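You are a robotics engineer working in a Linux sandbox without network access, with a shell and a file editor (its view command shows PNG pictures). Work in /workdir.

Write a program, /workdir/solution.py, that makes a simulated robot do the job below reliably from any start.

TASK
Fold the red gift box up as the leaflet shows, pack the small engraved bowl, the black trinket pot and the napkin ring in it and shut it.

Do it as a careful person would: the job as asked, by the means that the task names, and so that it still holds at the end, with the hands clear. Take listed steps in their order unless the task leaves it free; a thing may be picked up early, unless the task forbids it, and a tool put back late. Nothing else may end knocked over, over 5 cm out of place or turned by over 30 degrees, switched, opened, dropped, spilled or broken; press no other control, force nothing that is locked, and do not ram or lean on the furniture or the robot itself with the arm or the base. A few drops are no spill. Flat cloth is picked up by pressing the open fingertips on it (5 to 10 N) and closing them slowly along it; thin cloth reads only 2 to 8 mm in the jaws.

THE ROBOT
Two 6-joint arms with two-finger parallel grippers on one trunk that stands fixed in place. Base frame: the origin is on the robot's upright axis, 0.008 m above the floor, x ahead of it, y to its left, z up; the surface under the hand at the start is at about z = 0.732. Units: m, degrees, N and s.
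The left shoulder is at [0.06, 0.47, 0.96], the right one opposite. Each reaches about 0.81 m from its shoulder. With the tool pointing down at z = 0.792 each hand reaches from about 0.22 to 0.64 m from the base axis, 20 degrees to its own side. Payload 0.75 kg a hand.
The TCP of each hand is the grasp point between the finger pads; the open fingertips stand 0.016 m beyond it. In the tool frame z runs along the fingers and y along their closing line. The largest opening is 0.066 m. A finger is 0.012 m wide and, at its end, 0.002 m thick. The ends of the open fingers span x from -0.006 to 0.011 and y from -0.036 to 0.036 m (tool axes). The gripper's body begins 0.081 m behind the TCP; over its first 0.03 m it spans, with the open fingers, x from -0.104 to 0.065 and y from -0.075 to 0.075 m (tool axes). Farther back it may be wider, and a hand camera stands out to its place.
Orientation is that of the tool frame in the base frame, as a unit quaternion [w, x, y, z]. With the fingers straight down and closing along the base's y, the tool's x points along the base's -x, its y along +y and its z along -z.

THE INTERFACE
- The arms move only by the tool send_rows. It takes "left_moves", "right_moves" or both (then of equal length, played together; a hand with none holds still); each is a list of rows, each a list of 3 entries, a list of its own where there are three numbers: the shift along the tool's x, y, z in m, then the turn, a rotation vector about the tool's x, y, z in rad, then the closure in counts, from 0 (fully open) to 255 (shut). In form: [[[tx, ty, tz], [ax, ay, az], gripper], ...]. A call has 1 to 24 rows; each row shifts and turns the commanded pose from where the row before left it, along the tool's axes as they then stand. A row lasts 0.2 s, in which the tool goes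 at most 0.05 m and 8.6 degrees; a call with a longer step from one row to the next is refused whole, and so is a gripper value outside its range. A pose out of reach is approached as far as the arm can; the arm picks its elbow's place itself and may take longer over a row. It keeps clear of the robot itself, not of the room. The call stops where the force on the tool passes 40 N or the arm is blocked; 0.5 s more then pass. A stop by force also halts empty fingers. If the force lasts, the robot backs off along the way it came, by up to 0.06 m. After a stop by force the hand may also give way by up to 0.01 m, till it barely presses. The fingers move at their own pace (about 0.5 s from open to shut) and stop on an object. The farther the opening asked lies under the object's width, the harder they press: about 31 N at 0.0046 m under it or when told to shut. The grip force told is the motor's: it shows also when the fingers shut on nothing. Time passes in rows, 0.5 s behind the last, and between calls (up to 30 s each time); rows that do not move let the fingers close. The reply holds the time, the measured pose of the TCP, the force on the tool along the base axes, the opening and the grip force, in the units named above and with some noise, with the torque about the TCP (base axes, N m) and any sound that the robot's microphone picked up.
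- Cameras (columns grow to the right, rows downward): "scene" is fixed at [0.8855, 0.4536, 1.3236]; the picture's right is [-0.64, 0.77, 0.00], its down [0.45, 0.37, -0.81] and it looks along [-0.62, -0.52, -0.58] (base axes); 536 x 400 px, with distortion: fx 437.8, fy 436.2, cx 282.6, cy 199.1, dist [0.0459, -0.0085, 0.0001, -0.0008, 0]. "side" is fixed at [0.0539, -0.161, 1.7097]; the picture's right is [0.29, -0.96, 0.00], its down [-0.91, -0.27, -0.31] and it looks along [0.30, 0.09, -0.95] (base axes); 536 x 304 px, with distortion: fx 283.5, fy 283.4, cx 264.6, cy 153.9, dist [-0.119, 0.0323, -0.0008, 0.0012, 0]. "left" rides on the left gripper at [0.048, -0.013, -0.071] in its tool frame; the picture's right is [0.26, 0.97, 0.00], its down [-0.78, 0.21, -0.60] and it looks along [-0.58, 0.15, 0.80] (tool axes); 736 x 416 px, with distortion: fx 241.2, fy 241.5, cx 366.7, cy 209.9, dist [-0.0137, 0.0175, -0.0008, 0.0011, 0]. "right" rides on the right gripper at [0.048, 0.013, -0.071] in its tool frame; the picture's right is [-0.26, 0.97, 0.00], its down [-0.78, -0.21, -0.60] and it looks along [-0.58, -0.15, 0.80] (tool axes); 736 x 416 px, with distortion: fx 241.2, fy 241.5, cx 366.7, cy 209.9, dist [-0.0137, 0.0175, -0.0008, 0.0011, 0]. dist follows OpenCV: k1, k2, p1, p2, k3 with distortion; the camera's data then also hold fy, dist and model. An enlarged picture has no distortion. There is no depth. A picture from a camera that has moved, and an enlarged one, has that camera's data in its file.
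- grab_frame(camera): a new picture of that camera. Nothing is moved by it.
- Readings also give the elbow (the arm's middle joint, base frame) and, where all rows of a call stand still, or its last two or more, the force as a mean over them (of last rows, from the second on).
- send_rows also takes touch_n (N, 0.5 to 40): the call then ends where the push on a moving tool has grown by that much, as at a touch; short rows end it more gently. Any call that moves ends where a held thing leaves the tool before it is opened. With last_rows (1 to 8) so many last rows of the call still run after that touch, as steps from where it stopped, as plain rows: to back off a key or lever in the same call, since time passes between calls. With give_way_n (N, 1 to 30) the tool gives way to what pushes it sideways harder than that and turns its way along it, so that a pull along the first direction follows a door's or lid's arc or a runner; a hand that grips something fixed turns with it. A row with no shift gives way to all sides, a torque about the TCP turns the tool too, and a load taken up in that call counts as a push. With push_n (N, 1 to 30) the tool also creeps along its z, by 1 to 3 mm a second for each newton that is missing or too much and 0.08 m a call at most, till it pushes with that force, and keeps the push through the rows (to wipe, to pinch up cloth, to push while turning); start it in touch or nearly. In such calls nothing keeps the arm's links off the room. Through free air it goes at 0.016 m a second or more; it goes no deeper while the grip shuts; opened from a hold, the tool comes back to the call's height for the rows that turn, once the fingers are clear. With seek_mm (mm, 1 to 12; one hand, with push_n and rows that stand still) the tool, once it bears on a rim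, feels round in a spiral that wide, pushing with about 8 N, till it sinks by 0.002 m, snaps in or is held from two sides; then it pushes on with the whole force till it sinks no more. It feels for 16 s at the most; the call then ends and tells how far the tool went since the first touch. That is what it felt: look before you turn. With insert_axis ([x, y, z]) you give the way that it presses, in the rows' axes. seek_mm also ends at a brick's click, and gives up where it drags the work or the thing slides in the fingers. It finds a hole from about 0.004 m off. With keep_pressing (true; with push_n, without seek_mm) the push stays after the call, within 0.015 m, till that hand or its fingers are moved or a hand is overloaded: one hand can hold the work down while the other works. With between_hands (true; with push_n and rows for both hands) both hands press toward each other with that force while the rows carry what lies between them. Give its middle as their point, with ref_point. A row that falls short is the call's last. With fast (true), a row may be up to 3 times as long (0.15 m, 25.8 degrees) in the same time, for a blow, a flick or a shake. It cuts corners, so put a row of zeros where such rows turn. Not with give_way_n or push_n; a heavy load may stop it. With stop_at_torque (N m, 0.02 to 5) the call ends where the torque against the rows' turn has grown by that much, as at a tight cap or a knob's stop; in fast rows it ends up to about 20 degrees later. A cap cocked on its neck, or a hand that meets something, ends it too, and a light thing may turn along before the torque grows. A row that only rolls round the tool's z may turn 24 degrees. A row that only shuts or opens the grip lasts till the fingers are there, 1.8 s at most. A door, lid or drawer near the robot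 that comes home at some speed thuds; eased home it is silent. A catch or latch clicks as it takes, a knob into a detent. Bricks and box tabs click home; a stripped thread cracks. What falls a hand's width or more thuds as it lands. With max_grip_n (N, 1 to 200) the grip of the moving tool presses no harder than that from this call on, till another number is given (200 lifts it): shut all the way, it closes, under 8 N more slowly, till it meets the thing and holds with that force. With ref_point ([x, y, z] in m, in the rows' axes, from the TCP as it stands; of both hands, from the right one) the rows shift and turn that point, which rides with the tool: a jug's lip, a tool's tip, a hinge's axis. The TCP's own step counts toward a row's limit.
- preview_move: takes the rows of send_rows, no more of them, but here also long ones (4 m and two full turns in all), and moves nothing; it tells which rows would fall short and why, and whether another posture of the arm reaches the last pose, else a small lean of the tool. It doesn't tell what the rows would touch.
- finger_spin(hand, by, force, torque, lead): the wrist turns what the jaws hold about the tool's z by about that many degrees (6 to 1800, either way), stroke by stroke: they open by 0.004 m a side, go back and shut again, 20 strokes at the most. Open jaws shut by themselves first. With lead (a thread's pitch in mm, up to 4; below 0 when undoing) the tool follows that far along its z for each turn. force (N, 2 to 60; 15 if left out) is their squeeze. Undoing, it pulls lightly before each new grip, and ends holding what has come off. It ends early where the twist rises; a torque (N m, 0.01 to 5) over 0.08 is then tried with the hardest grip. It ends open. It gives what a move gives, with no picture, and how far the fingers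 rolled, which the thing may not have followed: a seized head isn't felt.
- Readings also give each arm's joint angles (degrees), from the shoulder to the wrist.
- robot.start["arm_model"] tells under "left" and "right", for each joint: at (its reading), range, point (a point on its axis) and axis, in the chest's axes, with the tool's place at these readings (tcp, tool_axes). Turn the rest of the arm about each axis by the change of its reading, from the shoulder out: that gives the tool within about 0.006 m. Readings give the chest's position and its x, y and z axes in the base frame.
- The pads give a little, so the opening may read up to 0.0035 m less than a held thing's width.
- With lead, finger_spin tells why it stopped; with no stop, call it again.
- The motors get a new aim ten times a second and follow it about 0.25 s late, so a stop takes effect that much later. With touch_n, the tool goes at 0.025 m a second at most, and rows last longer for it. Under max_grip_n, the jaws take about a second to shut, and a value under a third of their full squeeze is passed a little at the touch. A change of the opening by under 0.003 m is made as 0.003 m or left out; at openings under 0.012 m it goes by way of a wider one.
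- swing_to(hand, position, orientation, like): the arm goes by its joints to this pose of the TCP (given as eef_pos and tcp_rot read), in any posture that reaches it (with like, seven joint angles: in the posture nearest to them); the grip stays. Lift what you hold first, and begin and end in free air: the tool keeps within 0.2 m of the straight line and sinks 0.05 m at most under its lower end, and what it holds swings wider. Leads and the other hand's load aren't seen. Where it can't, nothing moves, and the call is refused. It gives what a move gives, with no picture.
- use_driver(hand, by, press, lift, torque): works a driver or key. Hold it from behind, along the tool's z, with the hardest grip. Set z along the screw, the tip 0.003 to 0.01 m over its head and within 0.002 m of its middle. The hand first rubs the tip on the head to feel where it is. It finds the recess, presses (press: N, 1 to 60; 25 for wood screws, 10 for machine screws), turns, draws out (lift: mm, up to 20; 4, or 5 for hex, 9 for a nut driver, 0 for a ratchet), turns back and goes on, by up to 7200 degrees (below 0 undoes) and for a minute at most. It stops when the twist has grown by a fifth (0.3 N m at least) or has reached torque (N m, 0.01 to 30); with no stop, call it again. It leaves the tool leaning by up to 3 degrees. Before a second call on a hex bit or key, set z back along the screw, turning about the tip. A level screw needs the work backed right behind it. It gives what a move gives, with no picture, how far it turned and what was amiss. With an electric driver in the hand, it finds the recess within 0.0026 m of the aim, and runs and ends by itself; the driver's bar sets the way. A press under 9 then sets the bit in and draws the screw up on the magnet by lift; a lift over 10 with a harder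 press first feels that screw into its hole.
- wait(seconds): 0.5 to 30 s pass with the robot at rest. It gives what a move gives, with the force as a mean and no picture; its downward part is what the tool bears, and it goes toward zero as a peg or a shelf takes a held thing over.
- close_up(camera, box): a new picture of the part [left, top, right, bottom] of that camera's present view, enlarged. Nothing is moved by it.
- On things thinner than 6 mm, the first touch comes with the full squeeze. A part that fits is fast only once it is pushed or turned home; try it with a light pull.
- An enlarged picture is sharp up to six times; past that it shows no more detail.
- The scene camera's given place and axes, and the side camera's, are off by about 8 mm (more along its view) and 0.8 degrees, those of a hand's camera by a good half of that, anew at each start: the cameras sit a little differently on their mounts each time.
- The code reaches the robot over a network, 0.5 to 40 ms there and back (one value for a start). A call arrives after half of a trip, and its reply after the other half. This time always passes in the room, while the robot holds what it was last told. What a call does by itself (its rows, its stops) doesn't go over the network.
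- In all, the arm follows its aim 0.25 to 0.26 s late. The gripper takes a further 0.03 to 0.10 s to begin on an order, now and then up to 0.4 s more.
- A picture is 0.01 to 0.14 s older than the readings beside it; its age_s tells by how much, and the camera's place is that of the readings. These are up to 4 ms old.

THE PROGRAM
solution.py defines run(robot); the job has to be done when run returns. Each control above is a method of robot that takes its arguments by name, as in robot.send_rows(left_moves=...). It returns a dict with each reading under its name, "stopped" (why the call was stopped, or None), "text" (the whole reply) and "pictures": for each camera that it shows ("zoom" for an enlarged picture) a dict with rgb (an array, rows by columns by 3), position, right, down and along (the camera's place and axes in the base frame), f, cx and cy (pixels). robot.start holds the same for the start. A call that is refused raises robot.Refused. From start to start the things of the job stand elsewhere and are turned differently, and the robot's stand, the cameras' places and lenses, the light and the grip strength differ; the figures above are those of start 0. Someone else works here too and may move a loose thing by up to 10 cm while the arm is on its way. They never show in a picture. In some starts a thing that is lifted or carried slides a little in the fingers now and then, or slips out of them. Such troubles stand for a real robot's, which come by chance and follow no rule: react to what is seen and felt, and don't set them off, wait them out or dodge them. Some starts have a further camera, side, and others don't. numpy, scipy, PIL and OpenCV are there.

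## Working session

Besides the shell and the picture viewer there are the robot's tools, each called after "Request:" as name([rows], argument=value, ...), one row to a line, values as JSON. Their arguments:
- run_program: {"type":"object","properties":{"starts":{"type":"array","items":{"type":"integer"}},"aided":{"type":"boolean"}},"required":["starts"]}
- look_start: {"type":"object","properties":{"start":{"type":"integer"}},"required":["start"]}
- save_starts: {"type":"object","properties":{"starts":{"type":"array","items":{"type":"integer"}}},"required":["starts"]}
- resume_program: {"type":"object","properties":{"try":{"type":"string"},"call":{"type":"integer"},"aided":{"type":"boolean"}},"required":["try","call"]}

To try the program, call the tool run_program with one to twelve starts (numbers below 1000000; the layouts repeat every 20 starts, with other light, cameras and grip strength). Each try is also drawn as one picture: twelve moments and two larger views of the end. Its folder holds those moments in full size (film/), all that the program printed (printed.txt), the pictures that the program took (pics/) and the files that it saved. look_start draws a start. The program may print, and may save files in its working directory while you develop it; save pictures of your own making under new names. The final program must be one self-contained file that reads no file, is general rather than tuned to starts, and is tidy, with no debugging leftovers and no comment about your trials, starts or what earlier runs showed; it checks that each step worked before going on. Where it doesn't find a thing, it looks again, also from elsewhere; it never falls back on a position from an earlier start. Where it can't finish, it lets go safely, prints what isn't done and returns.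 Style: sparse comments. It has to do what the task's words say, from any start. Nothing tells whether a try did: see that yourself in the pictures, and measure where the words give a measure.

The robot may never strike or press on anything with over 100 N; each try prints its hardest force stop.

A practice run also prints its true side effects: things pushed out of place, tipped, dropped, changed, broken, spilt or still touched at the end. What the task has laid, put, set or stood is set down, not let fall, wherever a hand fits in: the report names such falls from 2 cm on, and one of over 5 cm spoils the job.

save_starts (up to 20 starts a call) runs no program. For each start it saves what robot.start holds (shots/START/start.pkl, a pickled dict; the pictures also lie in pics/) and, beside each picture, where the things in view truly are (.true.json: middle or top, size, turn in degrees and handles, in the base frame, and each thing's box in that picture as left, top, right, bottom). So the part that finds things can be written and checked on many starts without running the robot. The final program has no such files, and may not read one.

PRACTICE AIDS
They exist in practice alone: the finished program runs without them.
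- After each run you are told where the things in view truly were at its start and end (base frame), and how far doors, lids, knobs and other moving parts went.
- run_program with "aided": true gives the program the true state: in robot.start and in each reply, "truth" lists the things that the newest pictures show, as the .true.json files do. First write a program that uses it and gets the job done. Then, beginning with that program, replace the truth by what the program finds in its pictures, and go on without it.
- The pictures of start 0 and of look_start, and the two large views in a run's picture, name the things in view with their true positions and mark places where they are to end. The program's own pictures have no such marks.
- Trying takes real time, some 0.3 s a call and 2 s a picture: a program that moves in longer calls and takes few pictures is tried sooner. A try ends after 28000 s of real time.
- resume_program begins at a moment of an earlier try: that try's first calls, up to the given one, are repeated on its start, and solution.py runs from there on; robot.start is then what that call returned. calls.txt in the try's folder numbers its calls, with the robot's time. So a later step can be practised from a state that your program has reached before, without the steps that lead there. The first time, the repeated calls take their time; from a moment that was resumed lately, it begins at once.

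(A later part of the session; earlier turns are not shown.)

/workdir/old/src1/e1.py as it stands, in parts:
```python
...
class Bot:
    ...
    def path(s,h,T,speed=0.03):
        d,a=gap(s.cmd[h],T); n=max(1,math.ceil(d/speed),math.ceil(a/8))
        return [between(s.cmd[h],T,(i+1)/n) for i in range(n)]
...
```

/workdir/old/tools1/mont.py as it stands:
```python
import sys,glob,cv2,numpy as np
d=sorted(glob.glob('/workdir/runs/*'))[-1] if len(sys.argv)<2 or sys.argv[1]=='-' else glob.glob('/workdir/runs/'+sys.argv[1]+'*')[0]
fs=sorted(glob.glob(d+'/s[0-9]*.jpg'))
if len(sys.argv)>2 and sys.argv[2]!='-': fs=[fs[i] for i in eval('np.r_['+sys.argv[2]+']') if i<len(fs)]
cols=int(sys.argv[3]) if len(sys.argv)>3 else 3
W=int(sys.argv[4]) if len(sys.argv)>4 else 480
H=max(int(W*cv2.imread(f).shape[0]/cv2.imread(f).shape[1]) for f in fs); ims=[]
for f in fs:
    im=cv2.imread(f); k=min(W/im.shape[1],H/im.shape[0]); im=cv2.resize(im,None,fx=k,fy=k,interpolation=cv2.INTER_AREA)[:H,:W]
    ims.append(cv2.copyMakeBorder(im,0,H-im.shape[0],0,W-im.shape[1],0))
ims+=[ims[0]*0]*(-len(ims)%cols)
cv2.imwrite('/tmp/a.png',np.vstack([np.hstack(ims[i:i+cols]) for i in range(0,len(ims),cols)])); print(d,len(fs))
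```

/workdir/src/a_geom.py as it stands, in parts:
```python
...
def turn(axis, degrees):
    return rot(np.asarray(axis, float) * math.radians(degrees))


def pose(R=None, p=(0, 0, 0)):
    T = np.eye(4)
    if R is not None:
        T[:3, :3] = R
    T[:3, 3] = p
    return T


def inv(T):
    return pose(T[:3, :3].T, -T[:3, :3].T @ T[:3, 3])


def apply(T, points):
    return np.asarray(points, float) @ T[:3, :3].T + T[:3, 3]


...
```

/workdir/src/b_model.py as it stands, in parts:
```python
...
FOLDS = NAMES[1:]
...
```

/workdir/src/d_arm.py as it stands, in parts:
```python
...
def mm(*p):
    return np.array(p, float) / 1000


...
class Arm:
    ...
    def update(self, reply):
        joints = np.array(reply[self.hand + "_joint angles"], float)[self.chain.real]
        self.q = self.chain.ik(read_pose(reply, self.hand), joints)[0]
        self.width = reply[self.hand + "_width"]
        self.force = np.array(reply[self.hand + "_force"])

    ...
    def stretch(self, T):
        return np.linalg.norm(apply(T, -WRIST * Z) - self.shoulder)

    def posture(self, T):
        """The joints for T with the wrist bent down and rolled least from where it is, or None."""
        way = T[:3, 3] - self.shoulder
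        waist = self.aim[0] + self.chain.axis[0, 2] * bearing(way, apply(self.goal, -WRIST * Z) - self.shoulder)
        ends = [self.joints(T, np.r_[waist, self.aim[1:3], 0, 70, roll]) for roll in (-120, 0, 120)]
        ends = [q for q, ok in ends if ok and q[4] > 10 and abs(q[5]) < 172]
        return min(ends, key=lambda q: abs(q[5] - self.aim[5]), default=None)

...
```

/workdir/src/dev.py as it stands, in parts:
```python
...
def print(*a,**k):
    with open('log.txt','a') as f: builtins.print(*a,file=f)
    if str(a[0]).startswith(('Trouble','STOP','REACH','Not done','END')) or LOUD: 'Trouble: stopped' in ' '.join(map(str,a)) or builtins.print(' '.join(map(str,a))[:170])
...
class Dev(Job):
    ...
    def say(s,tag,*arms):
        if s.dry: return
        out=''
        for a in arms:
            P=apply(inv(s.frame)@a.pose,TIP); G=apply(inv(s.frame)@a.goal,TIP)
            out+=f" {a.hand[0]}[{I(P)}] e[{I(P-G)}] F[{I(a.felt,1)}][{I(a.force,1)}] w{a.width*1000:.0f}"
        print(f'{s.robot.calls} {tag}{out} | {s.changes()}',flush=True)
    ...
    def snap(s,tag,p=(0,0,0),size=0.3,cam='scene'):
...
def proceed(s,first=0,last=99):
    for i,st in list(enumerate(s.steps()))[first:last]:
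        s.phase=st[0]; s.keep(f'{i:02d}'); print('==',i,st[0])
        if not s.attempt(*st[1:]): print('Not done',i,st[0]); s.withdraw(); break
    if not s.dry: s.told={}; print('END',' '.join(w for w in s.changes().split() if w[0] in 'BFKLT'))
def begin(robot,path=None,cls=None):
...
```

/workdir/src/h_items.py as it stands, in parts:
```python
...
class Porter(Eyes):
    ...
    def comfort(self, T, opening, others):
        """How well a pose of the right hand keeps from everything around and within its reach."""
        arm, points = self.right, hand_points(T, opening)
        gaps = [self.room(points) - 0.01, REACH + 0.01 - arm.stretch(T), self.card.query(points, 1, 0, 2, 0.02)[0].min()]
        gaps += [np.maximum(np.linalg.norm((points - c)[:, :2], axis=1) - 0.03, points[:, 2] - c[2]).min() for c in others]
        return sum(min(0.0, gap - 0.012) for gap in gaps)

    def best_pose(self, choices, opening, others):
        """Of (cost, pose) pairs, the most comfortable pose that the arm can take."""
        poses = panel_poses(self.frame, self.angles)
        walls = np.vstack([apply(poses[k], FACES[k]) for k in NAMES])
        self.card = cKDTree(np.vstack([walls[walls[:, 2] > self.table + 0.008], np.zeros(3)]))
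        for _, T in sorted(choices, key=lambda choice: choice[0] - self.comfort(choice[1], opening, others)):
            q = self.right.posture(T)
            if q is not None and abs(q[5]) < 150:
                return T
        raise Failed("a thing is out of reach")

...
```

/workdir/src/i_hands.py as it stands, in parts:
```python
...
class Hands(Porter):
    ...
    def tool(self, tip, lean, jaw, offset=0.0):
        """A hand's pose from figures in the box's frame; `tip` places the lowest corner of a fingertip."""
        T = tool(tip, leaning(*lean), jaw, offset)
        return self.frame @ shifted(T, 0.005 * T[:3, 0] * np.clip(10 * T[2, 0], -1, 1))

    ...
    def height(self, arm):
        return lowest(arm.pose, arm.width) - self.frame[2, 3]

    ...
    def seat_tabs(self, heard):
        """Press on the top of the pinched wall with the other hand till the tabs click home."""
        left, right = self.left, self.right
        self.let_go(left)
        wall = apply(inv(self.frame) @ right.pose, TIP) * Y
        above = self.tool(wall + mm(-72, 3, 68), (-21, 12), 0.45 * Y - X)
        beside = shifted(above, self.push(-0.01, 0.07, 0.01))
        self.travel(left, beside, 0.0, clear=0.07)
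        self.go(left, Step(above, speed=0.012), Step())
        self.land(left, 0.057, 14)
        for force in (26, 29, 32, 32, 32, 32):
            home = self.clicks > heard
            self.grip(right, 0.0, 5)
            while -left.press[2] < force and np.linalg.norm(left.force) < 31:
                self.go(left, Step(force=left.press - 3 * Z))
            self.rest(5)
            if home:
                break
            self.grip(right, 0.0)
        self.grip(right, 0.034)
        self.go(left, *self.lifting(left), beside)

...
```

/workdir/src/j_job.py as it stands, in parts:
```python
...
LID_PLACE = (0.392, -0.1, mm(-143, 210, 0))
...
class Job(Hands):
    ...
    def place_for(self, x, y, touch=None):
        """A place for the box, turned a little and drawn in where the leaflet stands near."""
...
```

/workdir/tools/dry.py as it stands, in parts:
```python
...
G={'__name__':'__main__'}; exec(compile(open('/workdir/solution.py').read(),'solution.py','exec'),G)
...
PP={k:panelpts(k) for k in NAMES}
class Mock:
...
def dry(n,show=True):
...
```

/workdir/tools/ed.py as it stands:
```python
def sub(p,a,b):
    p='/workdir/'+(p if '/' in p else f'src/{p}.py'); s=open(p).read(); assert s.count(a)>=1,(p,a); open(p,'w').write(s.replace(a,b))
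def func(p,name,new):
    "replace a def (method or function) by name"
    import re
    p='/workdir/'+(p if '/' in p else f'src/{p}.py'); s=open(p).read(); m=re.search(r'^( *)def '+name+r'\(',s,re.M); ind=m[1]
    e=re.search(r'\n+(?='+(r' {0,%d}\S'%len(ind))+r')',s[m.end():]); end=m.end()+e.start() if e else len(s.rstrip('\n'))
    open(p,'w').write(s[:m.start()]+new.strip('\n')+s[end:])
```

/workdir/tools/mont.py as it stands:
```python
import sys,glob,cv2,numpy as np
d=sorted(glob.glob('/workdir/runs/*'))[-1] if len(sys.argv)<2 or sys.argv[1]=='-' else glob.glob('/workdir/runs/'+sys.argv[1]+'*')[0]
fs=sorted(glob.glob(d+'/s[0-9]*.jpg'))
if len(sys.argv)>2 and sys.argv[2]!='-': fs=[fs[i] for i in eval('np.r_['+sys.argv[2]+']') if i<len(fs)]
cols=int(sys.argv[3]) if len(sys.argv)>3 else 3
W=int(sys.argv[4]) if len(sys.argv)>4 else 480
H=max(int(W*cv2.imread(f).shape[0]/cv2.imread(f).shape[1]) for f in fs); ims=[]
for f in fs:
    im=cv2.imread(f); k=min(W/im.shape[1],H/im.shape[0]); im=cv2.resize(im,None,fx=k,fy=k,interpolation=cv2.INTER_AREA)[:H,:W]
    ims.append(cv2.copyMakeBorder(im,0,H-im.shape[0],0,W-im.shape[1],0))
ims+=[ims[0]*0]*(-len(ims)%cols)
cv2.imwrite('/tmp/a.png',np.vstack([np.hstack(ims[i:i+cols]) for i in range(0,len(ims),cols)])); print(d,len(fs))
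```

```bash
cd /workdir && PYTHONPATH=tools python3 - <<'E'
from ed import *
sub('i_hands','mm(-72, 3, 68)','mm(-72, 2, 68)')
sub('i_hands','''            if home:
                break''','''            if home or self.height(left) < 0.045:
                break''')
E
cat > src/x.py <<'E'
from dev import *  # BUILD-DROP
def run(robot): proceed(begin(robot),0,3)
E
./bb; cat > tools/mc.py <<'E'
"dry run on random layouts"
import sys; sys.path.insert(0,'/workdir/tools')
import dry,numpy as np,io,contextlib,collections
lay0=dry.layout
def make(seed):
    g=np.random.default_rng(seed); d=lay0(14); b=d['red gift box']
    b['centre'][:2]=g.uniform(.25,.47),g.uniform(-.04,.27); b['yaw']=g.uniform(-32,32)
    F=dry.pose(dry.turn(dry.Z,b['yaw']),b['centre']); P=dry.apply(F,np.vstack(list(dry.PP.values())))[:,:2]; got=[]
    for k in dry.G['ITEMS']:
        while 1:
            p=np.array([g.uniform(.23,.63),g.uniform(-.4,.03)])
            if np.linalg.norm(p)<.64 and np.linalg.norm(P-p,axis=1).min()>.05 and dry.apply(dry.inv(F),[*p,0])[1]<-.13 and all(np.linalg.norm(p-q)>.085 for q in got): break
        got.append(p); d[k]['centre'][:2]=p
    return d
for seed in eval(sys.argv[1]):
    d=make(seed); dry.layout=lambda n:d; f=io.StringIO()
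    with contextlib.redirect_stdout(f): dry.dry(14,len(sys.argv)<3)
    L=[l[3:] if l.startswith('14 ') else l for l in f.getvalue().splitlines() if not(l.startswith('14 rows') or l.endswith('lfing=2'))]
    if L: print(seed,'box',np.round(d['red gift box']['centre'][:2],2),round(d['red gift box']['yaw']),*[[round(float(v),2) for v in d[k]['centre'][:2]] for k in dry.G['ITEMS']],'|'.join(f'{k}x{v}' if v>1 else k for k,v in collections.Counter(L).items()),flush=True)
E
sed -i 's/np.round(d\[.red gift box.\]\[.centre.\]\[:2\],2)/[round(float(v),2) for v in d["red gift box"]["centre"][:2]]/' tools/mc.py
(timeout 550 python3 tools/mc.py 'range(0,100)' q > /tmp/mc0.txt 2>&1 &) ; timeout 550 python3 tools/mc.py 'range(100,200)' q > /tmp/mc1.txt 2>&1; cat /tmp/mc0.txt /tmp/mc1.txt | cut -c1-220; rm -f log.txt
```

```text
61 box [0.33, 0.2] 11 [0.51, -0.21] [0.63, 0.03] [0.5, -0.11] Trouble: the right arm can't reach [0.6 0.  0.9]x8|Not done 1 making room
66 box [0.45, 0.17] -27 [0.48, -0.2] [0.59, -0.06] [0.44, -0.34] Trouble: a thing is out of reachx8|Not done 1 making room
69 box [0.38, 0.12] 23 [0.52, -0.2] [0.4, -0.4] [0.6, -0.05] Trouble: a thing is out of reachx8|Not done 1 making room
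96 box [0.41, 0.19] 3 [0.43, -0.17] [0.5, -0.36] [0.61, -0.01] Trouble: a thing is out of reachx8|Not done 1 making room
102 box [0.29, 0.14] 21 [0.35, -0.11] [0.33, -0.35] [0.63, -0.0] Trouble: a thing is out of reachx8|Not done 1 making room
109 box [0.37, 0.22] 16 [0.36, -0.14] [0.31, -0.33] [0.63, 0.02] Trouble: the right arm can't reach [0.6 0.  0.9]x8|Not done 1 making room
131 box [0.39, 0.15] 2 [0.29, -0.36] [0.62, -0.02] [0.46, -0.13] Trouble: a thing is out of reachx8|Not done 1 making room
138 box [0.38, 0.2] 4 [0.61, -0.03] [0.47, -0.12] [0.3, -0.37] Trouble: the right arm can't reach [ 0.5 -0.4  0.9]|Trouble: the right arm can't reach [ 0.5 -0.5  0.9]x6|Not done 1 making room
165 box [0.35, 0.14] 17 [0.61, -0.03] [0.28, -0.35] [0.61, -0.13] Trouble: the right arm can't reach [ 0.4 -0.4  0.9]x7|Not done 1 making room
174 box [0.45, 0.22] 27 [0.39, -0.35] [0.59, -0.04] [0.5, -0.39] Trouble: a thing is out of reachx8|Not done 1 making room
181 box [0.42, 0.14] -3 [0.41, -0.24] [0.36, -0.15] [0.62, -0.07] Trouble: a thing is out of reachx8|Not done 1 making room
186 box [0.37, 0.16] 24 [0.52, -0.14] [0.43, -0.2] [0.58, -0.03] Trouble: a thing is out of reachx8|Not done 1 making room
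```

```bash
cd /workdir && cat > /tmp/dbg.py <<'E'
import sys; sys.argv=['x','[]']; sys.path.insert(0,'/workdir/tools')
import mc,dry,numpy as np,traceback
G=dry.G; P=G['Porter']; bp=P.best_pose
def best(s,ch,*a):
    who=traceback.extract_stack()[-2].name
    try: T=bp(s,ch,*a)
    except Exception: print(who,'FAIL',np.round(ch[0][1][:3,3],3)); raise SystemExit
    print(who,np.round(T[:3,3],3),'z',np.round(T[:3,2],2),'x',np.round(T[:3,0],2),'q',np.round(s.right.posture(T)),'st',round(s.right.stretch(T),3)); return T
P.best_pose=best; np.set_printoptions(precision=3)
for seed in (66,181,186,165):
    d=mc.make(seed); dry.layout=lambda n:d; print('--',seed)
    G['Dev'].attempt=lambda s,f,*a:f(*a) or True
    try: dry.dry(14,False)
    except SystemExit: pass
E
python3 /tmp/dbg.py 2>&1 | grep -v "^  " | cut -c1-170; rm -f log.txt
```

```text
-- 66
pick [ 0.468 -0.171  0.769] z [ 0.19 -0.32 -0.93] x [-0.87 -0.5   0.  ] q [ 44.  49.  73. -23.  66.  26.] st 0.519
put [ 0.522 -0.345  0.769] z [ 0.19 -0.32 -0.93] x [-0.87 -0.5  -0.  ] q [ 24.  40.  91. -29.  51.  13.] st 0.465
pick [ 0.594 -0.059  0.763] z [ 0.47  0.47 -0.74] x [-0.53 -0.53 -0.67] q [ 36.  58.  64.  21.  18. -27.] st 0.543
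put FAIL [ 0.35  -0.37   0.763]
-- 181
pick [ 0.429 -0.267  0.769] z [-0.19  0.32 -0.93] x [-0.87 -0.5   0.  ] q [ 19.  35. 101.  28.  52. -30.] st 0.43
put [ 0.43  -0.393  0.769] z [-0.19  0.32 -0.93] x [-0.87 -0.5  -0.  ] q [  2.  33. 107.  24.  54. -45.] st 0.408
pick [ 0.366 -0.151  0.765] z [ 0.  0. -1.] x [-0.71 -0.71 -0.  ] q [46. 36. 97.  0. 47.  1.] st 0.443
put [ 0.512 -0.368  0.765] z [ 0.  0. -1.] x [-0.71 -0.71 -0.  ] q [ 13.  38.  91.  -0.  50. -32.] st 0.463
pick [ 0.616 -0.065  0.763] z [ 0.58  0.33 -0.74] x [-0.64 -0.37 -0.67] q [ 37.  61.  57. -14.  21.  19.] st 0.557
put FAIL [ 0.33  -0.416  0.763]
-- 186
pick [ 0.436 -0.196  0.765] z [ 0.  0. -1.] x [-0.87 -0.5  -0.  ] q [36. 39. 91.  0. 50.  6.] st 0.465
put [ 0.436 -0.369  0.765] z [ 0.  0. -1.] x [-0.87 -0.5  -0.  ] q [ 15.  29. 111.  -0.  40. -15.] st 0.39
pick [ 0.528 -0.164  0.769] z [-0.1   0.36 -0.93] x [-0.97 -0.26 -0.  ] q [26. 53. 65. 25. 61. -2.] st 0.541
put [ 0.54  -0.396  0.769] z [-0.1   0.36 -0.93] x [-0.97 -0.26 -0.  ] q [  0.  45.  80.  24.  63. -28.] st 0.499
pick [ 0.582 -0.027  0.763] z [ 0.47  0.47 -0.74] x [-0.53 -0.53 -0.67] q [ 39.  60.  59.  12.  19. -15.] st 0.554
put FAIL [ 0.338 -0.37   0.763]
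-- 165
pick [ 0.613 -0.128  0.764] z [ 0.48  0.28 -0.83] x [-0.72 -0.41 -0.56] q [32. 55. 65. -3. 25.  4.] st 0.539
put [ 0.548 -0.37   0.764] z [ 0.48  0.28 -0.83] x [-0.72 -0.41 -0.56] q [  6.  34. 110.  73.  13. -93.] st 0.395
pick [ 0.581 -0.043  0.769] z [ 0.53  0.31 -0.79] x [ 0.5  -0.87  0.  ] q [ 41.  59.  59. -16.  26. -66.] st 0.553
put [ 0.426 -0.382  0.769] z [ 0.53  0.31 -0.79] x [ 0.5  -0.87 -0.  ] q [  6.  23. 140. 141.  23. 108.] st 0.263
14  s in steps]}, carrying)
Failed: the right arm can't reach [ 0.41  -0.392  0.882]

14 rows 481
```

```bash
cd /workdir && cat > /tmp/dbg2.py <<'E'
import sys; sys.path.insert(0,'/workdir/tools')
import dry,numpy as np
G=dry.G; globals().update({k:G[k] for k in 'tool turn X Y Z unit pose'.split()})
m=dry.Mock(14); a=G['Arm'](m.start,'right')
for name,lean in [('pinch',26),('pinch',34),('pinch',42),('bowl',30),('bowl',38)]:
  for r in (.28,.34,.4,.46,.52):
    out=[]
    for ang in range(-180,180,15):
        way=-turn(Z,ang)@X; al=turn(np.cross(Z,way),lean)@-Z
        T=tool(a.shoulder*[1,1,0]+[r,0,.75],al,way if name=='bowl' else -np.cross(Z,way)); q=a.posture(T)
        if q is not None and abs(q[3])<95: out.append((ang,q))
    b=min(out,key=lambda o:abs(o[0]),default=None); c=min(out,key=lambda o:abs(o[1][5]),default=None)
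    print(name,lean,r,len(out),*[(o[0],np.round(o[1][3:]).tolist()) for o in (b,c) if o])
E
python3 /tmp/dbg2.py
```

```text
pinch 26 0.28 16 (-45, [-81.0, 23.0, 140.0]) (-60, [-63.0, 29.0, 137.0])
pinch 26 0.34 20 (-30, [-86.0, 16.0, 123.0]) (-45, [-68.0, 24.0, 122.0])
pinch 26 0.4 20 (-30, [-64.0, 18.0, 98.0]) (-30, [-64.0, 18.0, 98.0])
pinch 26 0.46 22 (-15, [-39.0, 13.0, 55.0]) (-15, [-39.0, 13.0, 55.0])
pinch 26 0.52 19 (0, [0.0, 16.0, -0.0]) (0, [0.0, 16.0, -0.0])
pinch 34 0.28 16 (-45, [-94.0, 31.0, 159.0]) (-75, [-56.0, 42.0, 150.0])
pinch 34 0.34 17 (-45, [-86.0, 30.0, 144.0]) (-75, [-53.0, 44.0, 139.0])
pinch 34 0.4 18 (-45, [-76.0, 30.0, 129.0]) (-60, [-60.0, 39.0, 128.0])
pinch 34 0.46 20 (-30, [-80.0, 21.0, 113.0]) (-30, [-80.0, 21.0, 113.0])
pinch 34 0.52 16 (-15, [-65.0, 12.0, 80.0]) (-15, [-65.0, 12.0, 80.0])
pinch 42 0.28 14 (-60, [-77.0, 43.0, 163.0]) (-90, [-47.0, 55.0, 156.0])
pinch 42 0.34 14 (-60, [-74.0, 44.0, 151.0]) (-90, [-46.0, 59.0, 148.0])
pinch 42 0.4 18 (-45, [-89.0, 37.0, 145.0]) (-75, [-56.0, 54.0, 138.0])
pinch 42 0.46 14 (-45, [-81.0, 36.0, 132.0]) (-60, [-64.0, 46.0, 129.0])
pinch 42 0.52 12 (-30, [-90.0, 26.0, 122.0]) (-60, [-58.0, 49.0, 117.0])
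bowl 30 0.28 19 (-45, [-89.0, 27.0, 61.0]) (-75, [-53.0, 38.0, 55.0])
bowl 30 0.34 19 (-45, [-78.0, 27.0, 44.0]) (-60, [-61.0, 34.0, 43.0])
bowl 30 0.4 21 (-30, [-83.0, 19.0, 29.0]) (-45, [-66.0, 28.0, 28.0])
bowl 30 0.46 21 (-15, [-71.0, 10.0, -2.0]) (-15, [-71.0, 10.0, -2.0])
bowl 30 0.52 15 (-15, [-40.0, 15.0, -34.0]) (-45, [-45.0, 35.0, 0.0])
bowl 38 0.28 17 (-60, [-75.0, 40.0, 68.0]) (-90, [-45.0, 52.0, 63.0])
bowl 38 0.34 19 (-45, [-91.0, 34.0, 62.0]) (-75, [-55.0, 48.0, 54.0])
bowl 38 0.4 19 (-45, [-83.0, 33.0, 48.0]) (-60, [-65.0, 42.0, 44.0])
bowl 38 0.46 18 (-30, [-94.0, 24.0, 39.0]) (-60, [-59.0, 44.0, 33.0])
bowl 38 0.52 12 (-30, [-76.0, 24.0, 18.0]) (-30, [-76.0, 24.0, 18.0])
```

```bash
cd /workdir && PYTHONPATH=tools python3 - <<'E'
from ed import *
sub('h_items','''        for _, T in sorted(choices, key=lambda choice: choice[0] - self.comfort(choice[1], opening, others)):
            q = self.right.posture(T)
            if q is not None and abs(q[5]) < 150:
''','''        choices = sorted(choices, key=lambda choice: choice[0] - self.comfort(choice[1], opening, others))
        for roll, (_, T) in itertools.product((150, 165), choices):
            q = self.right.posture(T)
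            if q is not None and abs(q[3]) < 85 and abs(q[5]) < roll:
''')
E
cat > src/x.py <<'E'
from dev import *  # BUILD-DROP
def run(robot):
    s=begin(robot); proceed(s,0,3)
    s.frame=s.place_for(*LID_PLACE); s.angles.update(dict.fromkeys(FOLDS,90)); s.angles.update(back=40,lid=2,tuck=78); proceed(s,13,14)
E
./bb; (timeout 570 python3 tools/mc.py '[61,66,69,96]+list(range(200,260))' q > /tmp/mc0.txt 2>&1 &) ; timeout 570 python3 tools/mc.py '[102,109,131,138,165,174,181,186]' > /tmp/mc1.txt 2>&1; sleep 200; cat /tmp/mc0.txt /tmp/mc1.txt | cut -c1-260; rm -f log.txt
```

```text
Still running in the background as job /tmp/bash_jobs.1000/f0040eca8dc7 (pid 12019).
```

```bash
cd /workdir && cat /tmp/mc0.txt /tmp/mc1.txt | cut -c1-300
```

```text
61 box [0.33, 0.2] 11 [0.51, -0.21] [0.63, 0.03] [0.5, -0.11] Trouble: the right arm can't reach [0.6 0.  0.9]x16|Not done 1 making room|Not done 13 packing
96 box [0.41, 0.19] 3 [0.43, -0.17] [0.5, -0.36] [0.61, -0.01] Trouble: a thing is out of reachx16|Not done 1 making room|Not done 13 packing
102 box [0.29, 0.14] 21 [0.35, -0.11] [0.33, -0.35] [0.63, -0.0] Trouble: a thing is out of reachx16|Not done 1 making room|Not done 13 packing|making room back_off  : rpitch=15
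109 box [0.37, 0.22] 16 [0.36, -0.14] [0.31, -0.33] [0.63, 0.02] Trouble: the right arm can't reach [0.6 0.  0.9]x16|Not done 1 making room|Not done 13 packing
131 box [0.39, 0.15] 2 [0.29, -0.36] [0.62, -0.02] [0.46, -0.13] Trouble: a thing is out of reachx16|Not done 1 making room|Not done 13 packing
138 box [0.38, 0.2] 4 [0.61, -0.03] [0.47, -0.12] [0.3, -0.37] packing view  : rreach=18
165 box [0.35, 0.14] 17 [0.61, -0.03] [0.28, -0.35] [0.61, -0.13] making room put  : rpitch=13|packing put  : rbody=13 rpitch=15
174 box [0.45, 0.22] 27 [0.39, -0.35] [0.59, -0.04] [0.5, -0.39] packing view  : rreach=10
181 box [0.42, 0.14] -3 [0.41, -0.24] [0.36, -0.15] [0.62, -0.07] packing view  : rreach=20|packing put  : rbody=13
186 box [0.37, 0.16] 24 [0.52, -0.14] [0.43, -0.2] [0.58, -0.03] packing put  : rbody=13 rpitch=15
```

```bash
cd /workdir; ls runs/113_start623/14_*; cat > src/x.py <<'E'
from dev import *  # BUILD-DROP
class D(Dev):
    tries=0
    def shut(s):
        s.tries+=1; r=super().shut(); s.snap(f'after {s.tries} {r}',(0,0,.05),.45); s.say('after shut'); return r
    def on_tuck(s,lid,tuck): return super().on_tuck(lid,tuck-22*(s.tries==1))
    def raise_lid(s):
        s.snap('pre raise',(0,0,.05),.45); super().raise_lid(); s.snap('raised',(0,0,.05),.45); s.say('raised',s.left)
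    def rest(s,t): super().rest(t); s.snap('rest',(0,0,.05),.45); s.say('rest',s.left)
def run(robot): proceed(begin(robot,'113_start623/14',D),14,15)
E
./bb
```

```text
runs/113_start623/14_634.pkl
```

Request:
resume_program(try="113_start623", call=634, aided=true)

```text
start 623: the program ran to its end; ended at 1673 s after 163 calls; force stops 0; side effects: none; picture: runs/114_start623/film.png
truly, at the start (base frame, m): red gift box middle [0.365, 0.044, 0.741], turned 23.0 degrees; small engraved bowl middle [0.287, -0.183, 0.751], turned -107.0 degrees; red gift box inside top [0.364, 0.046, 0.742], turned 23.0 degrees; black trinket pot middle [0.549, -0.193, 0.751], turned -62.0 degrees; napkin ring middle [0.323, -0.278, 0.751], turned -165.0 degrees; red gift box left front ear middle [0.295, -0.107, 0.741], turned to -0.0 degrees (shut 90.0, open 0.0); red gift box inner wall middle [0.432, -0.115, 0.741], turned to -0.0 degrees (shut 90.0, open 0.0); red gift box wall top middle [0.42, -0.088, 0.741], turned to -0.0 degrees (shut 90.0, open 0.0); red gift box front wall middle [0.409, -0.06, 0.741], turned to -0.0 degrees (shut 90.0, open 0.0); red gift box back wall middle [0.321, 0.149, 0.741], turned to -0.0 degrees (shut 90.0, open 0.0); red gift box left side middle [0.251, -0.003, 0.741], turned to 0.0 degrees (shut 90.0, open 0.0); red gift box right side middle [0.478, 0.092, 0.741], turned to 0.0 degrees (shut 90.0, open 0.0); red gift box left back ear middle [0.208, 0.1, 0.741], turned to 0.0 degrees (shut 90.0, open 0.0); red gift box right back ear middle [0.434, 0.196, 0.741], turned to 0.0 degrees (shut 90.0, open 0.0); red gift box right front ear middle [0.522, -0.012, 0.741], turned to -0.0 degrees (shut 90.0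, open 0.0); red gift box lid middle [0.279, 0.248, 0.741], turned to -0.0 degrees (shut 90.0, open 0.0)
truly, at the end (base frame, m): red gift box middle [0.395, -0.176, 0.741], turned -6.0 degrees; small engraved bowl middle [0.395, -0.187, 0.754], turned -38.0 degrees; red gift box inside top [0.395, -0.174, 0.742], turned -6.0 degrees; black trinket pot middle [0.343, -0.121, 0.754], turned -64.0 degrees; napkin ring middle [0.445, -0.13, 0.754], turned 163.0 degrees; red gift box wall top middle [0.387, -0.259, 0.794], turned to 94.0 degrees (shut 90.0, open 0.0); red gift box left front ear middle [0.32, -0.252, 0.767], turned to 89.6 degrees (shut 90.0, open 0.0); red gift box front wall middle [0.386, -0.262, 0.768], turned to 89.5 degrees (shut 90.0, open 0.0); red gift box inner wall middle [0.387, -0.255, 0.767], turned to 85.2 degrees (shut 90.0, open 0.0); red gift box lid flap middle [0.401, -0.117, 0.947], turned to 57.5 degrees (shut 90.0, open 0.0); red gift box right front ear middle [0.454, -0.265, 0.768], turned to 89.6 degrees (shut 90.0, open 0.0); red gift box left side middle [0.299, -0.166, 0.768], turned to 89.9 degrees (shut 90.0, open 0.0); red gift box left lid wing middle [0.312, -0.088, 0.859], turned to 91.4 degrees (shut 90.0, open 0.0); red gift box lid middle [0.405, -0.076, 0.861], turned to 53.9 degrees (shut 90.0, open 0.0); red gift box right side middle [0.491, -0.185, 0.768], turned to 89.8 degrees (shut 90.0, open 0.0); red gift box right lid wing middle [0.493, -0.106, 0.859], turned to 92.8 degrees (shut 90.0, open 0.0)
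truly, parts that move: red gift box left front ear turns from 90 (shut) to 0 (open) degrees: -0 at the start, -21.2 to 146.6 on the way, 89.6 at the end; red gift box inner wall turns from 90 (shut) to 0 (open) degrees: -0 at the start, -0 to 99.4 on the way, 85.2 at the end; red gift box wall top turns from 90 (shut) to 0 (open) degrees: -0 at the start, -0.5 to 105.6 on the way, 94 at the end; red gift box front wall turns from 90 (shut) to 0 (open) degrees: -0 at the start, -0.1 to 90.6 on the way, 89.5 at the end; red gift box back wall turns from 90 (shut) to 0 (open) degrees: -0 at the start, -0.9 to 90.5 on the way, 50.5 at the end; red gift box left side turns from 90 (shut) to 0 (open) degrees: 0 at the start, 0 to 143.8 on the way, 89.9 at the end; red gift box right side turns from 90 (shut) to 0 (open) degrees: 0 at the start, 0 to 144.8 on the way, 89.8 at the end; red gift box left back ear turns from 90 (shut) to 0 (open) degrees: 0 at the start, -21.1 to 147.3 on the way, 87.2 at the end
Trouble: the box isn't where it was
Trouble: the box isn't where it was
Trouble: the box isn't where it was
Trouble: the box isn't where it was
Trouble: the box isn't where it was
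Trouble: the box isn't where it was
Trouble: the box isn't where it was
Not done 14 shutting the lid
END B=50 F=90 K=58 L=54 T=94
```

```bash
cd /workdir && cut -c1-170 runs/114_start623/log.txt | head -40; python3 tools/mont.py 114 0:15 5 300
```

```text
KEEP 14 634
== 14 shutting the lid
641 see 0.93 393,-102,741y-0 B39 L2 | B=40 F=90 I=87 K=76 T=92 bowl=394,-137,754 box=395,-103,741y0 fBE=86 fFE=90 fS=89 fW=93 nBE=86 nFE=90 nS=90 nW=92 pot=340,-76,754 ri
649 raised l[7,59,184] e[2,1,-1] F[-4,3,9][-6,7,0] w0 | L=12
657 rest l[9,28,57] e[4,0,2] F[0,-5,-14][3,-4,15] w0 | B=87 K=29 L=89 bowl=396,-143,754 box=397,-109,741y0 fBE=89 nBE=90 pot=343,-81,754 ring=444,-85,754
661 rest l[11,29,78] e[2,0,1] F[-6,10,15][0,-1,-4] w0 | B=85 K=58 L=72 nBE=89
668 see 0.62 395,-98,741y-0 B63 L45 K76 | B=52 L=54 nBE=87
671 after shut | 
678 see 0.71 395,-90,741y-1 B77 L30 K72 | I=86 T=93 bowl=396,-146,754 box=397,-112,741y0 fBE=87 fS=90 pot=343,-85,754 ring=443,-88,754
686 raised l[6,57,184] e[1,0,-1] F[-4,4,8][-6,7,-1] w0 | L=55 bowl=396,-147,754
694 rest l[-2,38,28] e[-7,10,-27] F[-1,0,1][1,-1,2] w0 | B=50 I=85 L=54 T=94 bowl=395,-187,754 box=395,-176,741y-6 nW=91 pot=343,-121,754 ring=445,-130,754
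698 rest l[-1,40,47] e[1,1,-1] F[-3,1,9][1,-1,-4] w0 | 
705 see 0.23 395,-90,741y-1 B90 L36 K72 | 
Trouble: the box isn't where it was
720 see 0.30 412,-172,741y174 B90 L36 K72 | 
Trouble: the box isn't where it was
735 see 0.27 412,-172,741y174 B90 L36 K72 | 
Trouble: the box isn't where it was
750 see 0.27 412,-172,741y174 B90 L36 K72 | 
Trouble: the box isn't where it was
765 see 0.32 412,-172,741y174 B90 L36 K72 | 
Trouble: the box isn't where it was
780 see 0.31 412,-172,741y174 B90 L36 K72 | 
Trouble: the box isn't where it was
795 see 0.36 412,-172,741y174 B90 L36 K72 | 
Trouble: the box isn't where it was
Not done 14 shutting the lid
END B=50 F=90 K=58 L=54 T=94
/workdir/runs/114_start623 9
```

View /tmp/a.png

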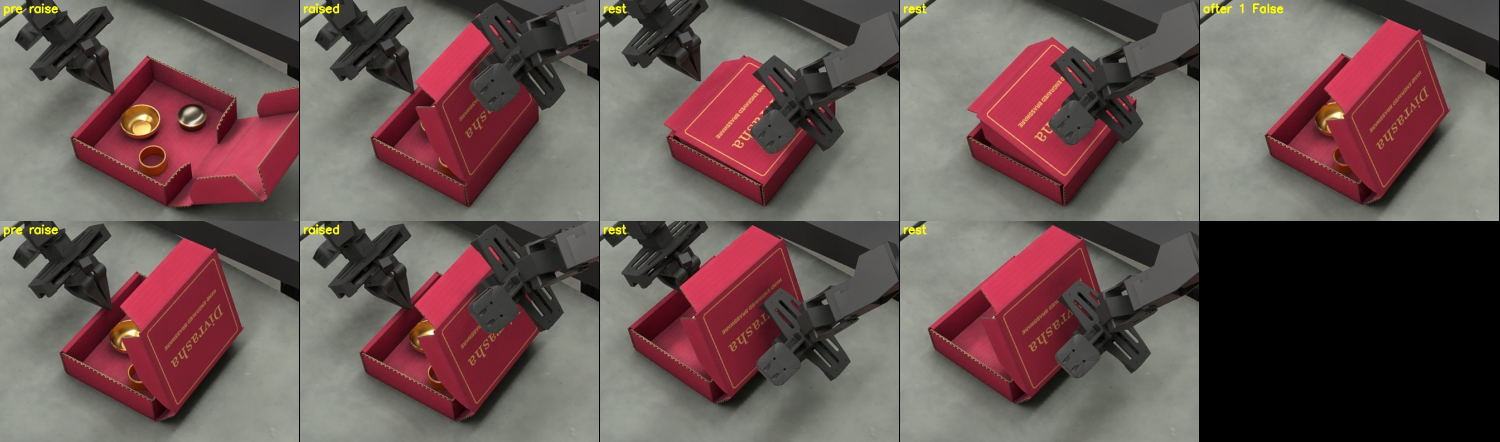

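```bash
cd /workdir && ls && cat bfinal && cat src/j_job.py
```

```text
b
bak
bb
bf
bfinal
build.py
old
pics
runs
shots
solution.py
src
start0
tools
#!/bin/sh
cd /workdir && python3 build.py a_geom b_model c_vision d_arm e_track f_find g_eyes h_items i_hands j_job && python3 -m pyflakes solution.py 2>/dev/null; python3 -c "import solution" && wc -l solution.py
from i_hands import *  # BUILD-DROP


# Where the box lies for its folds: x, y, and a point of its frame that needs table under it and room from the robot.
FAR_SIDE_PLACE = (0.345, 0.06)
NEAR_SIDE_PLACE = (0.402, -0.03, mm(-155, 30, 0))
WALLS_PLACE = (0.373, -0.005)
FRONT_PLACE = (0.388, -0.01)
FAR_WING_PLACE = (0.355, -0.09)
LID_PLACE = (0.392, -0.1, mm(-143, 210, 0))
BEYOND_FAR_SIDE = mm(210, 32, 75)

# A flap that is lifted off the table. `lift` and `sweep` say where the right hand holds (x, y) and where along the edge
# the left hand works, in mm; `leans` are the right hand's, then the left's along the edge and outward.
Flap = collections.namedtuple("Flap", "place length lift sweep leans overbend least")
FLAPS = {"far_side": Flap(FAR_SIDE_PLACE, WALL, (-55, 50, 60), (-55, 5, 60), (28, 12, 5), 150, 74),
         "near_side": Flap(NEAR_SIDE_PLACE, WALL, (52, 15, 30), (52, -15, 60), (21, 0, 5), 150, 74),
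         "far_wing": Flap(FAR_WING_PLACE, 0.046, (-18, 181, 208), (-15, 172, 265), (31, 10, 5), 152, 89),
         "near_wing": Flap(LID_PLACE, 0.046, (18, 181, 208), (0, 170, 265), (32, 10, 5), 156, 89),
         "tuck": Flap(LID_PLACE, 0.0444, (0, 180, 0), (0, 180, 0), (32, 0, 28), 132, 72)}
SPOTS = np.array([mm(-50, 28, 1.6), mm(50, 28, 1.6), mm(0, -28, 1.6)])


class Job(Hands):
    """The steps of the job. Each looks at what it has done and tells whether it worked."""

    def place_for(self, x, y, touch=None):
        """A place for the box, turned a little and drawn in where the leaflet stands near."""
        needs, spare = carried(panel_poses(np.eye(4), self.angles)), 0.003
        if self.angles["far_side"] < 60:
            needs, spare = np.vstack([needs, BEYOND_FAR_SIDE]), 0.012
        places = []
        for yaw in range(-4, 9, 2):
            T = pose(turn(Z, yaw), [x, y, self.frame[2, 3]])
            if touch is not None:
                short = max(x + touch[0] - apply(T, touch)[0], 0.008 - apply(inv(self.edge) @ T, touch)[0])
                T = shifted(T, [short, -1.2 * max(0.0, short), 0])
            lack = max(0.0, 0.012 - self.leaflet_gap(apply(T, needs)))
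            places.append((lack + 0.0006 * abs(yaw), shifted(T, -min(lack, spare) * X)))
        return min(places, key=lambda place: place[0])[1]

    def is_at(self, target, slack):
        off = inv(target) @ self.frame
        errors = [apply(off, 0.05 * Y)[0] / 0.004, off[1, 3] / 0.007, bearing(off[:3, 0]) / 1.7]
        return np.abs(errors).max() < slack

    def look_over(self, *folded):
        self.see([self.look(self.right, -0.1), self.look(self.left, 0.13)], *folded)

    def bring(self, place, slack=1):
        aim = target = self.place_for(*place)
        flat = self.angles["far_side"] < 60
        for tries in range(7):
            self.look_over()
            if self.is_at(target, (2.5 if flat else slack) + 0.15 * tries):
                return
            if tries > 1:
                aim = shifted(aim, np.clip(0.8 * (target - self.frame)[:3, 3], -0.01, 0.01))
            (self.shove if flat else self.drag)(aim)
        raise Failed("the box can't be brought into place")

    def lay_out(self):
        self.bring(FAR_SIDE_PLACE)
        return self.refine()

    def fold_flap(self, name):
        flap, view = FLAPS[name], 0.1 if "side" in name else 0.25
        self.bring(flap.place, 3 if name == "tuck" else 1)
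        top = flap.overbend
        for bite in (9, 11, 13, 13):
            if self.angles[name] >= flap.least:
                break
            if self.angles[name] < 25:
                self.hold_and_see(flap.lift[:2], flap.leans[0], view + 0.07)
                self.lift_flap(self.left, name, flap.lift[2] / 1000, flap.length, 38, bite)
            elif self.angles[name] > 60:
                top = min(168, top + 1.3 * (flap.least + 4 - self.angles[name]))
            self.hold_and_see(flap.sweep[:2], flap.leans[0], view + 0.05)
            self.sweep_flap(name, flap.sweep[2] / 1000, flap.length, top, *flap.leans[1:])
            for ear in (k for k in FOLDS if PANELS[k][0] == name):
                self.angles[ear], self.doubts[ear] = -11.0, 4
            self.see([self.look(self.left, view)], name)
        self.let_go(self.right)
        return self.angles[name] >= flap.least

    def hold_and_see(self, point, lean, view):
        self.look(self.left, view)
        if self.right.press.any():
            self.let_go(self.right)
        self.hold(self.right, point, lean)
        self.see([self.shot(self.left)])

    def fold_ears(self, arm, least):
        end = "_back_ear" if arm is self.left else "_front_ear"
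        ears = {"far" + end: 1, "near" + end: -1}
        self.bring(WALLS_PLACE, 2.5)
        if self.angles["front"] > 80:
            self.hold_wall(-83, 20, 20)
        else:
            self.hold(self.other(arm), (0, -45 * arm.side), 28, 18)
        self.see([self.look(arm, 0.07 * arm.side)], *ears)
        for name, sx in ears.items():
            if self.angles[name] < least:
                self.fold_ear(arm, sx)
        self.see([self.look(arm, 0.07 * arm.side)], *ears)
        self.let_go(self.other(arm))
        return min(self.angles[name] for name in ears) >= least

    def see_front(self):
        """Measure the front wall, and tell whether it stands locked."""
        x, y, _ = self.frame[:3, 3]
        self.doubts.update(top=3, inner=3)
        self.see([self.look(self.right, -0.1, 0.17), self.view(self.right, x - 0.06, y - 0.14, 0.15, 0, -5, 35)], "front")
        return self.angles["front"] > 72 and self.clicks > 0

    def raise_front(self):
        for bite in (8, 10, 12, 12, 12, 12, 12, 12):
            self.see_front()
            if self.angles["top"] + self.angles["inner"] > 55:
                return
            if apply(panel_poses(np.eye(4), self.angles)["inner"], mm(0, -196, 0))[2] < 0.006:
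                self.lift_flap(self.right, "inner", 0.0, 0.0495, 50, bite)
            elif self.angles["front"] < 20:
                self.push_front()
            else:
                self.crease_top()
        raise Failed("the front wall can't be raised")

    def fold_front(self):
        if not self.see_front():
            self.bring(FRONT_PLACE, 1.5)
            self.hold(self.left, (0, 60), 26)
            self.raise_front()
            for sx in (1, -1):
                self.right_side(sx)
            self.see_front()
            heard = self.clicks
            self.roll_front()
            self.rock_wall()
            self.seat_tabs(heard)
            self.look(self.left, 0.13)
            self.angles.update(front=90, top=90, inner=90)
            if not self.see_front():
                return False
        for name in ("front", "top", "inner", "far_front_ear", "near_front_ear", "far_side", "near_side"):
            self.angles[name], self.doubts[name] = 89.5, 0.3
        return True

    def see_lid(self):
        """Measure the back wall and the lid from the side."""
        y = self.frame[1, 3]
        self.park(self.left)
        shots = [self.view(self.left, 0.25, y + out, 0.23, -10, 5, heading) for out, heading in ((0.25, -40), (0.17, -20))]
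        self.angles = search_wall(shots, self.frame, self.angles, "back")
        self.doubts["back"] = self.doubts["lid"] = 2
        self.see(shots)
        self.park(self.left)

    def raise_back(self):
        if "back" not in self.doubts:
            self.bring(LID_PLACE, 2.5)
        self.hold(self.right, (0, -15), 18)
        self.see_lid()
        if self.angles["back"] < 12:
            self.crease_back()
            self.see_lid()
        if self.angles["back"] > 12:
            self.raise_lid()
            self.rest(7)
            self.go(self.left, *[self.on_lid(back, 10) for back in (70, 55, 40, 28)])
            self.see_lid()
        self.let_go(self.right)
        return self.angles["back"] > 30

    def packed(self):
        """The middles of the rims that show in the box."""
        shots = [self.look(self.right, y) for y in (-0.06, -0.01)]
        self.see(shots)
        xs, ys = (np.arange(v - 0.11, v + 0.11, 0.001) for v in self.frame[:2, 3])
        rims = find_rims(shots, xs, ys, self.table + CARD + RIM_HEIGHT)
        return [centre for _, centre, _ in rims if np.abs(apply(inv(self.frame), centre)).max() < 0.08]

    def pack(self):
        packed = self.packed()
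        if len(packed) < 3:
            self.find_items(3 - len(packed))
        while self.items and len(packed) < 3:
            held, opening = self.pick(self.items[-1])
            self.items.pop()
            spots = apply(self.frame, SPOTS if opening > 0.03 else SPOTS[::-1])
            spot = max(spots, key=lambda spot: min([0.06] + [np.linalg.norm((spot - c)[:2]) for c in packed]))
            self.put(held, opening, spot, packed + self.items)
            packed = self.packed()
        return len(packed) >= 3

    def shut(self):
        self.hold_wall(-87, 35, 13)
        self.see_lid()
        self.raise_lid()
        self.tuck_in()
        self.park(self.right)
        self.rest(10)
        self.see_lid()
        return self.angles["back"] + self.angles["lid"] > 175

    def withdraw(self):
        """Set down what is held, let go of the card and take both hands clear."""
        for arm in self.arms.values():
            arm.relax()
        moves = [self.put_back] + [functools.partial(move, arm) for move in (self.back_off, self.park)
                                   for arm in self.arms.values()]
        for move in moves:
            with contextlib.suppress(Failed, self.robot.Refused):
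                move()

    def attempt(self, step, *details):
        lost = False
        for _ in range(8):
            try:
                if lost:
                    self.search()
                lost = False
                if step(*details):
                    return True
            except (Failed, self.robot.Refused) as trouble:
                print("Trouble:", trouble)
                self.withdraw()
                lost = isinstance(trouble, Lost)
        return False

    def steps(self):
        return [("finding the box", self.survey),
                ("making room", self.clear_table),
                ("laying the box straight", self.lay_out),
                ("the far side", self.fold_flap, "far_side"),
                ("the near side", self.fold_flap, "near_side"),
                ("the back ears", self.fold_ears, self.left, 75),
                ("the front ears", self.fold_ears, self.right, 80),
                ("the front wall", self.fold_front),
                ("squaring the back ears", self.fold_ears, self.left, 86),
                ("the far lid wing", self.fold_flap, "far_wing"),
                ("the near lid wing", self.fold_flap, "near_wing"),
                ("the lid flap", self.fold_flap, "tuck"),
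                ("the back wall", self.raise_back),
                ("packing", self.pack),
                ("shutting the lid", self.shut)]


def run(robot):
    job = Job(robot)
    steps = job.steps()
    while steps and job.attempt(*steps[0][1:]):
        steps.pop(0)
    if steps:
        job.withdraw()
        print("Not done:", ", ".join(step[0] for step in steps))
```

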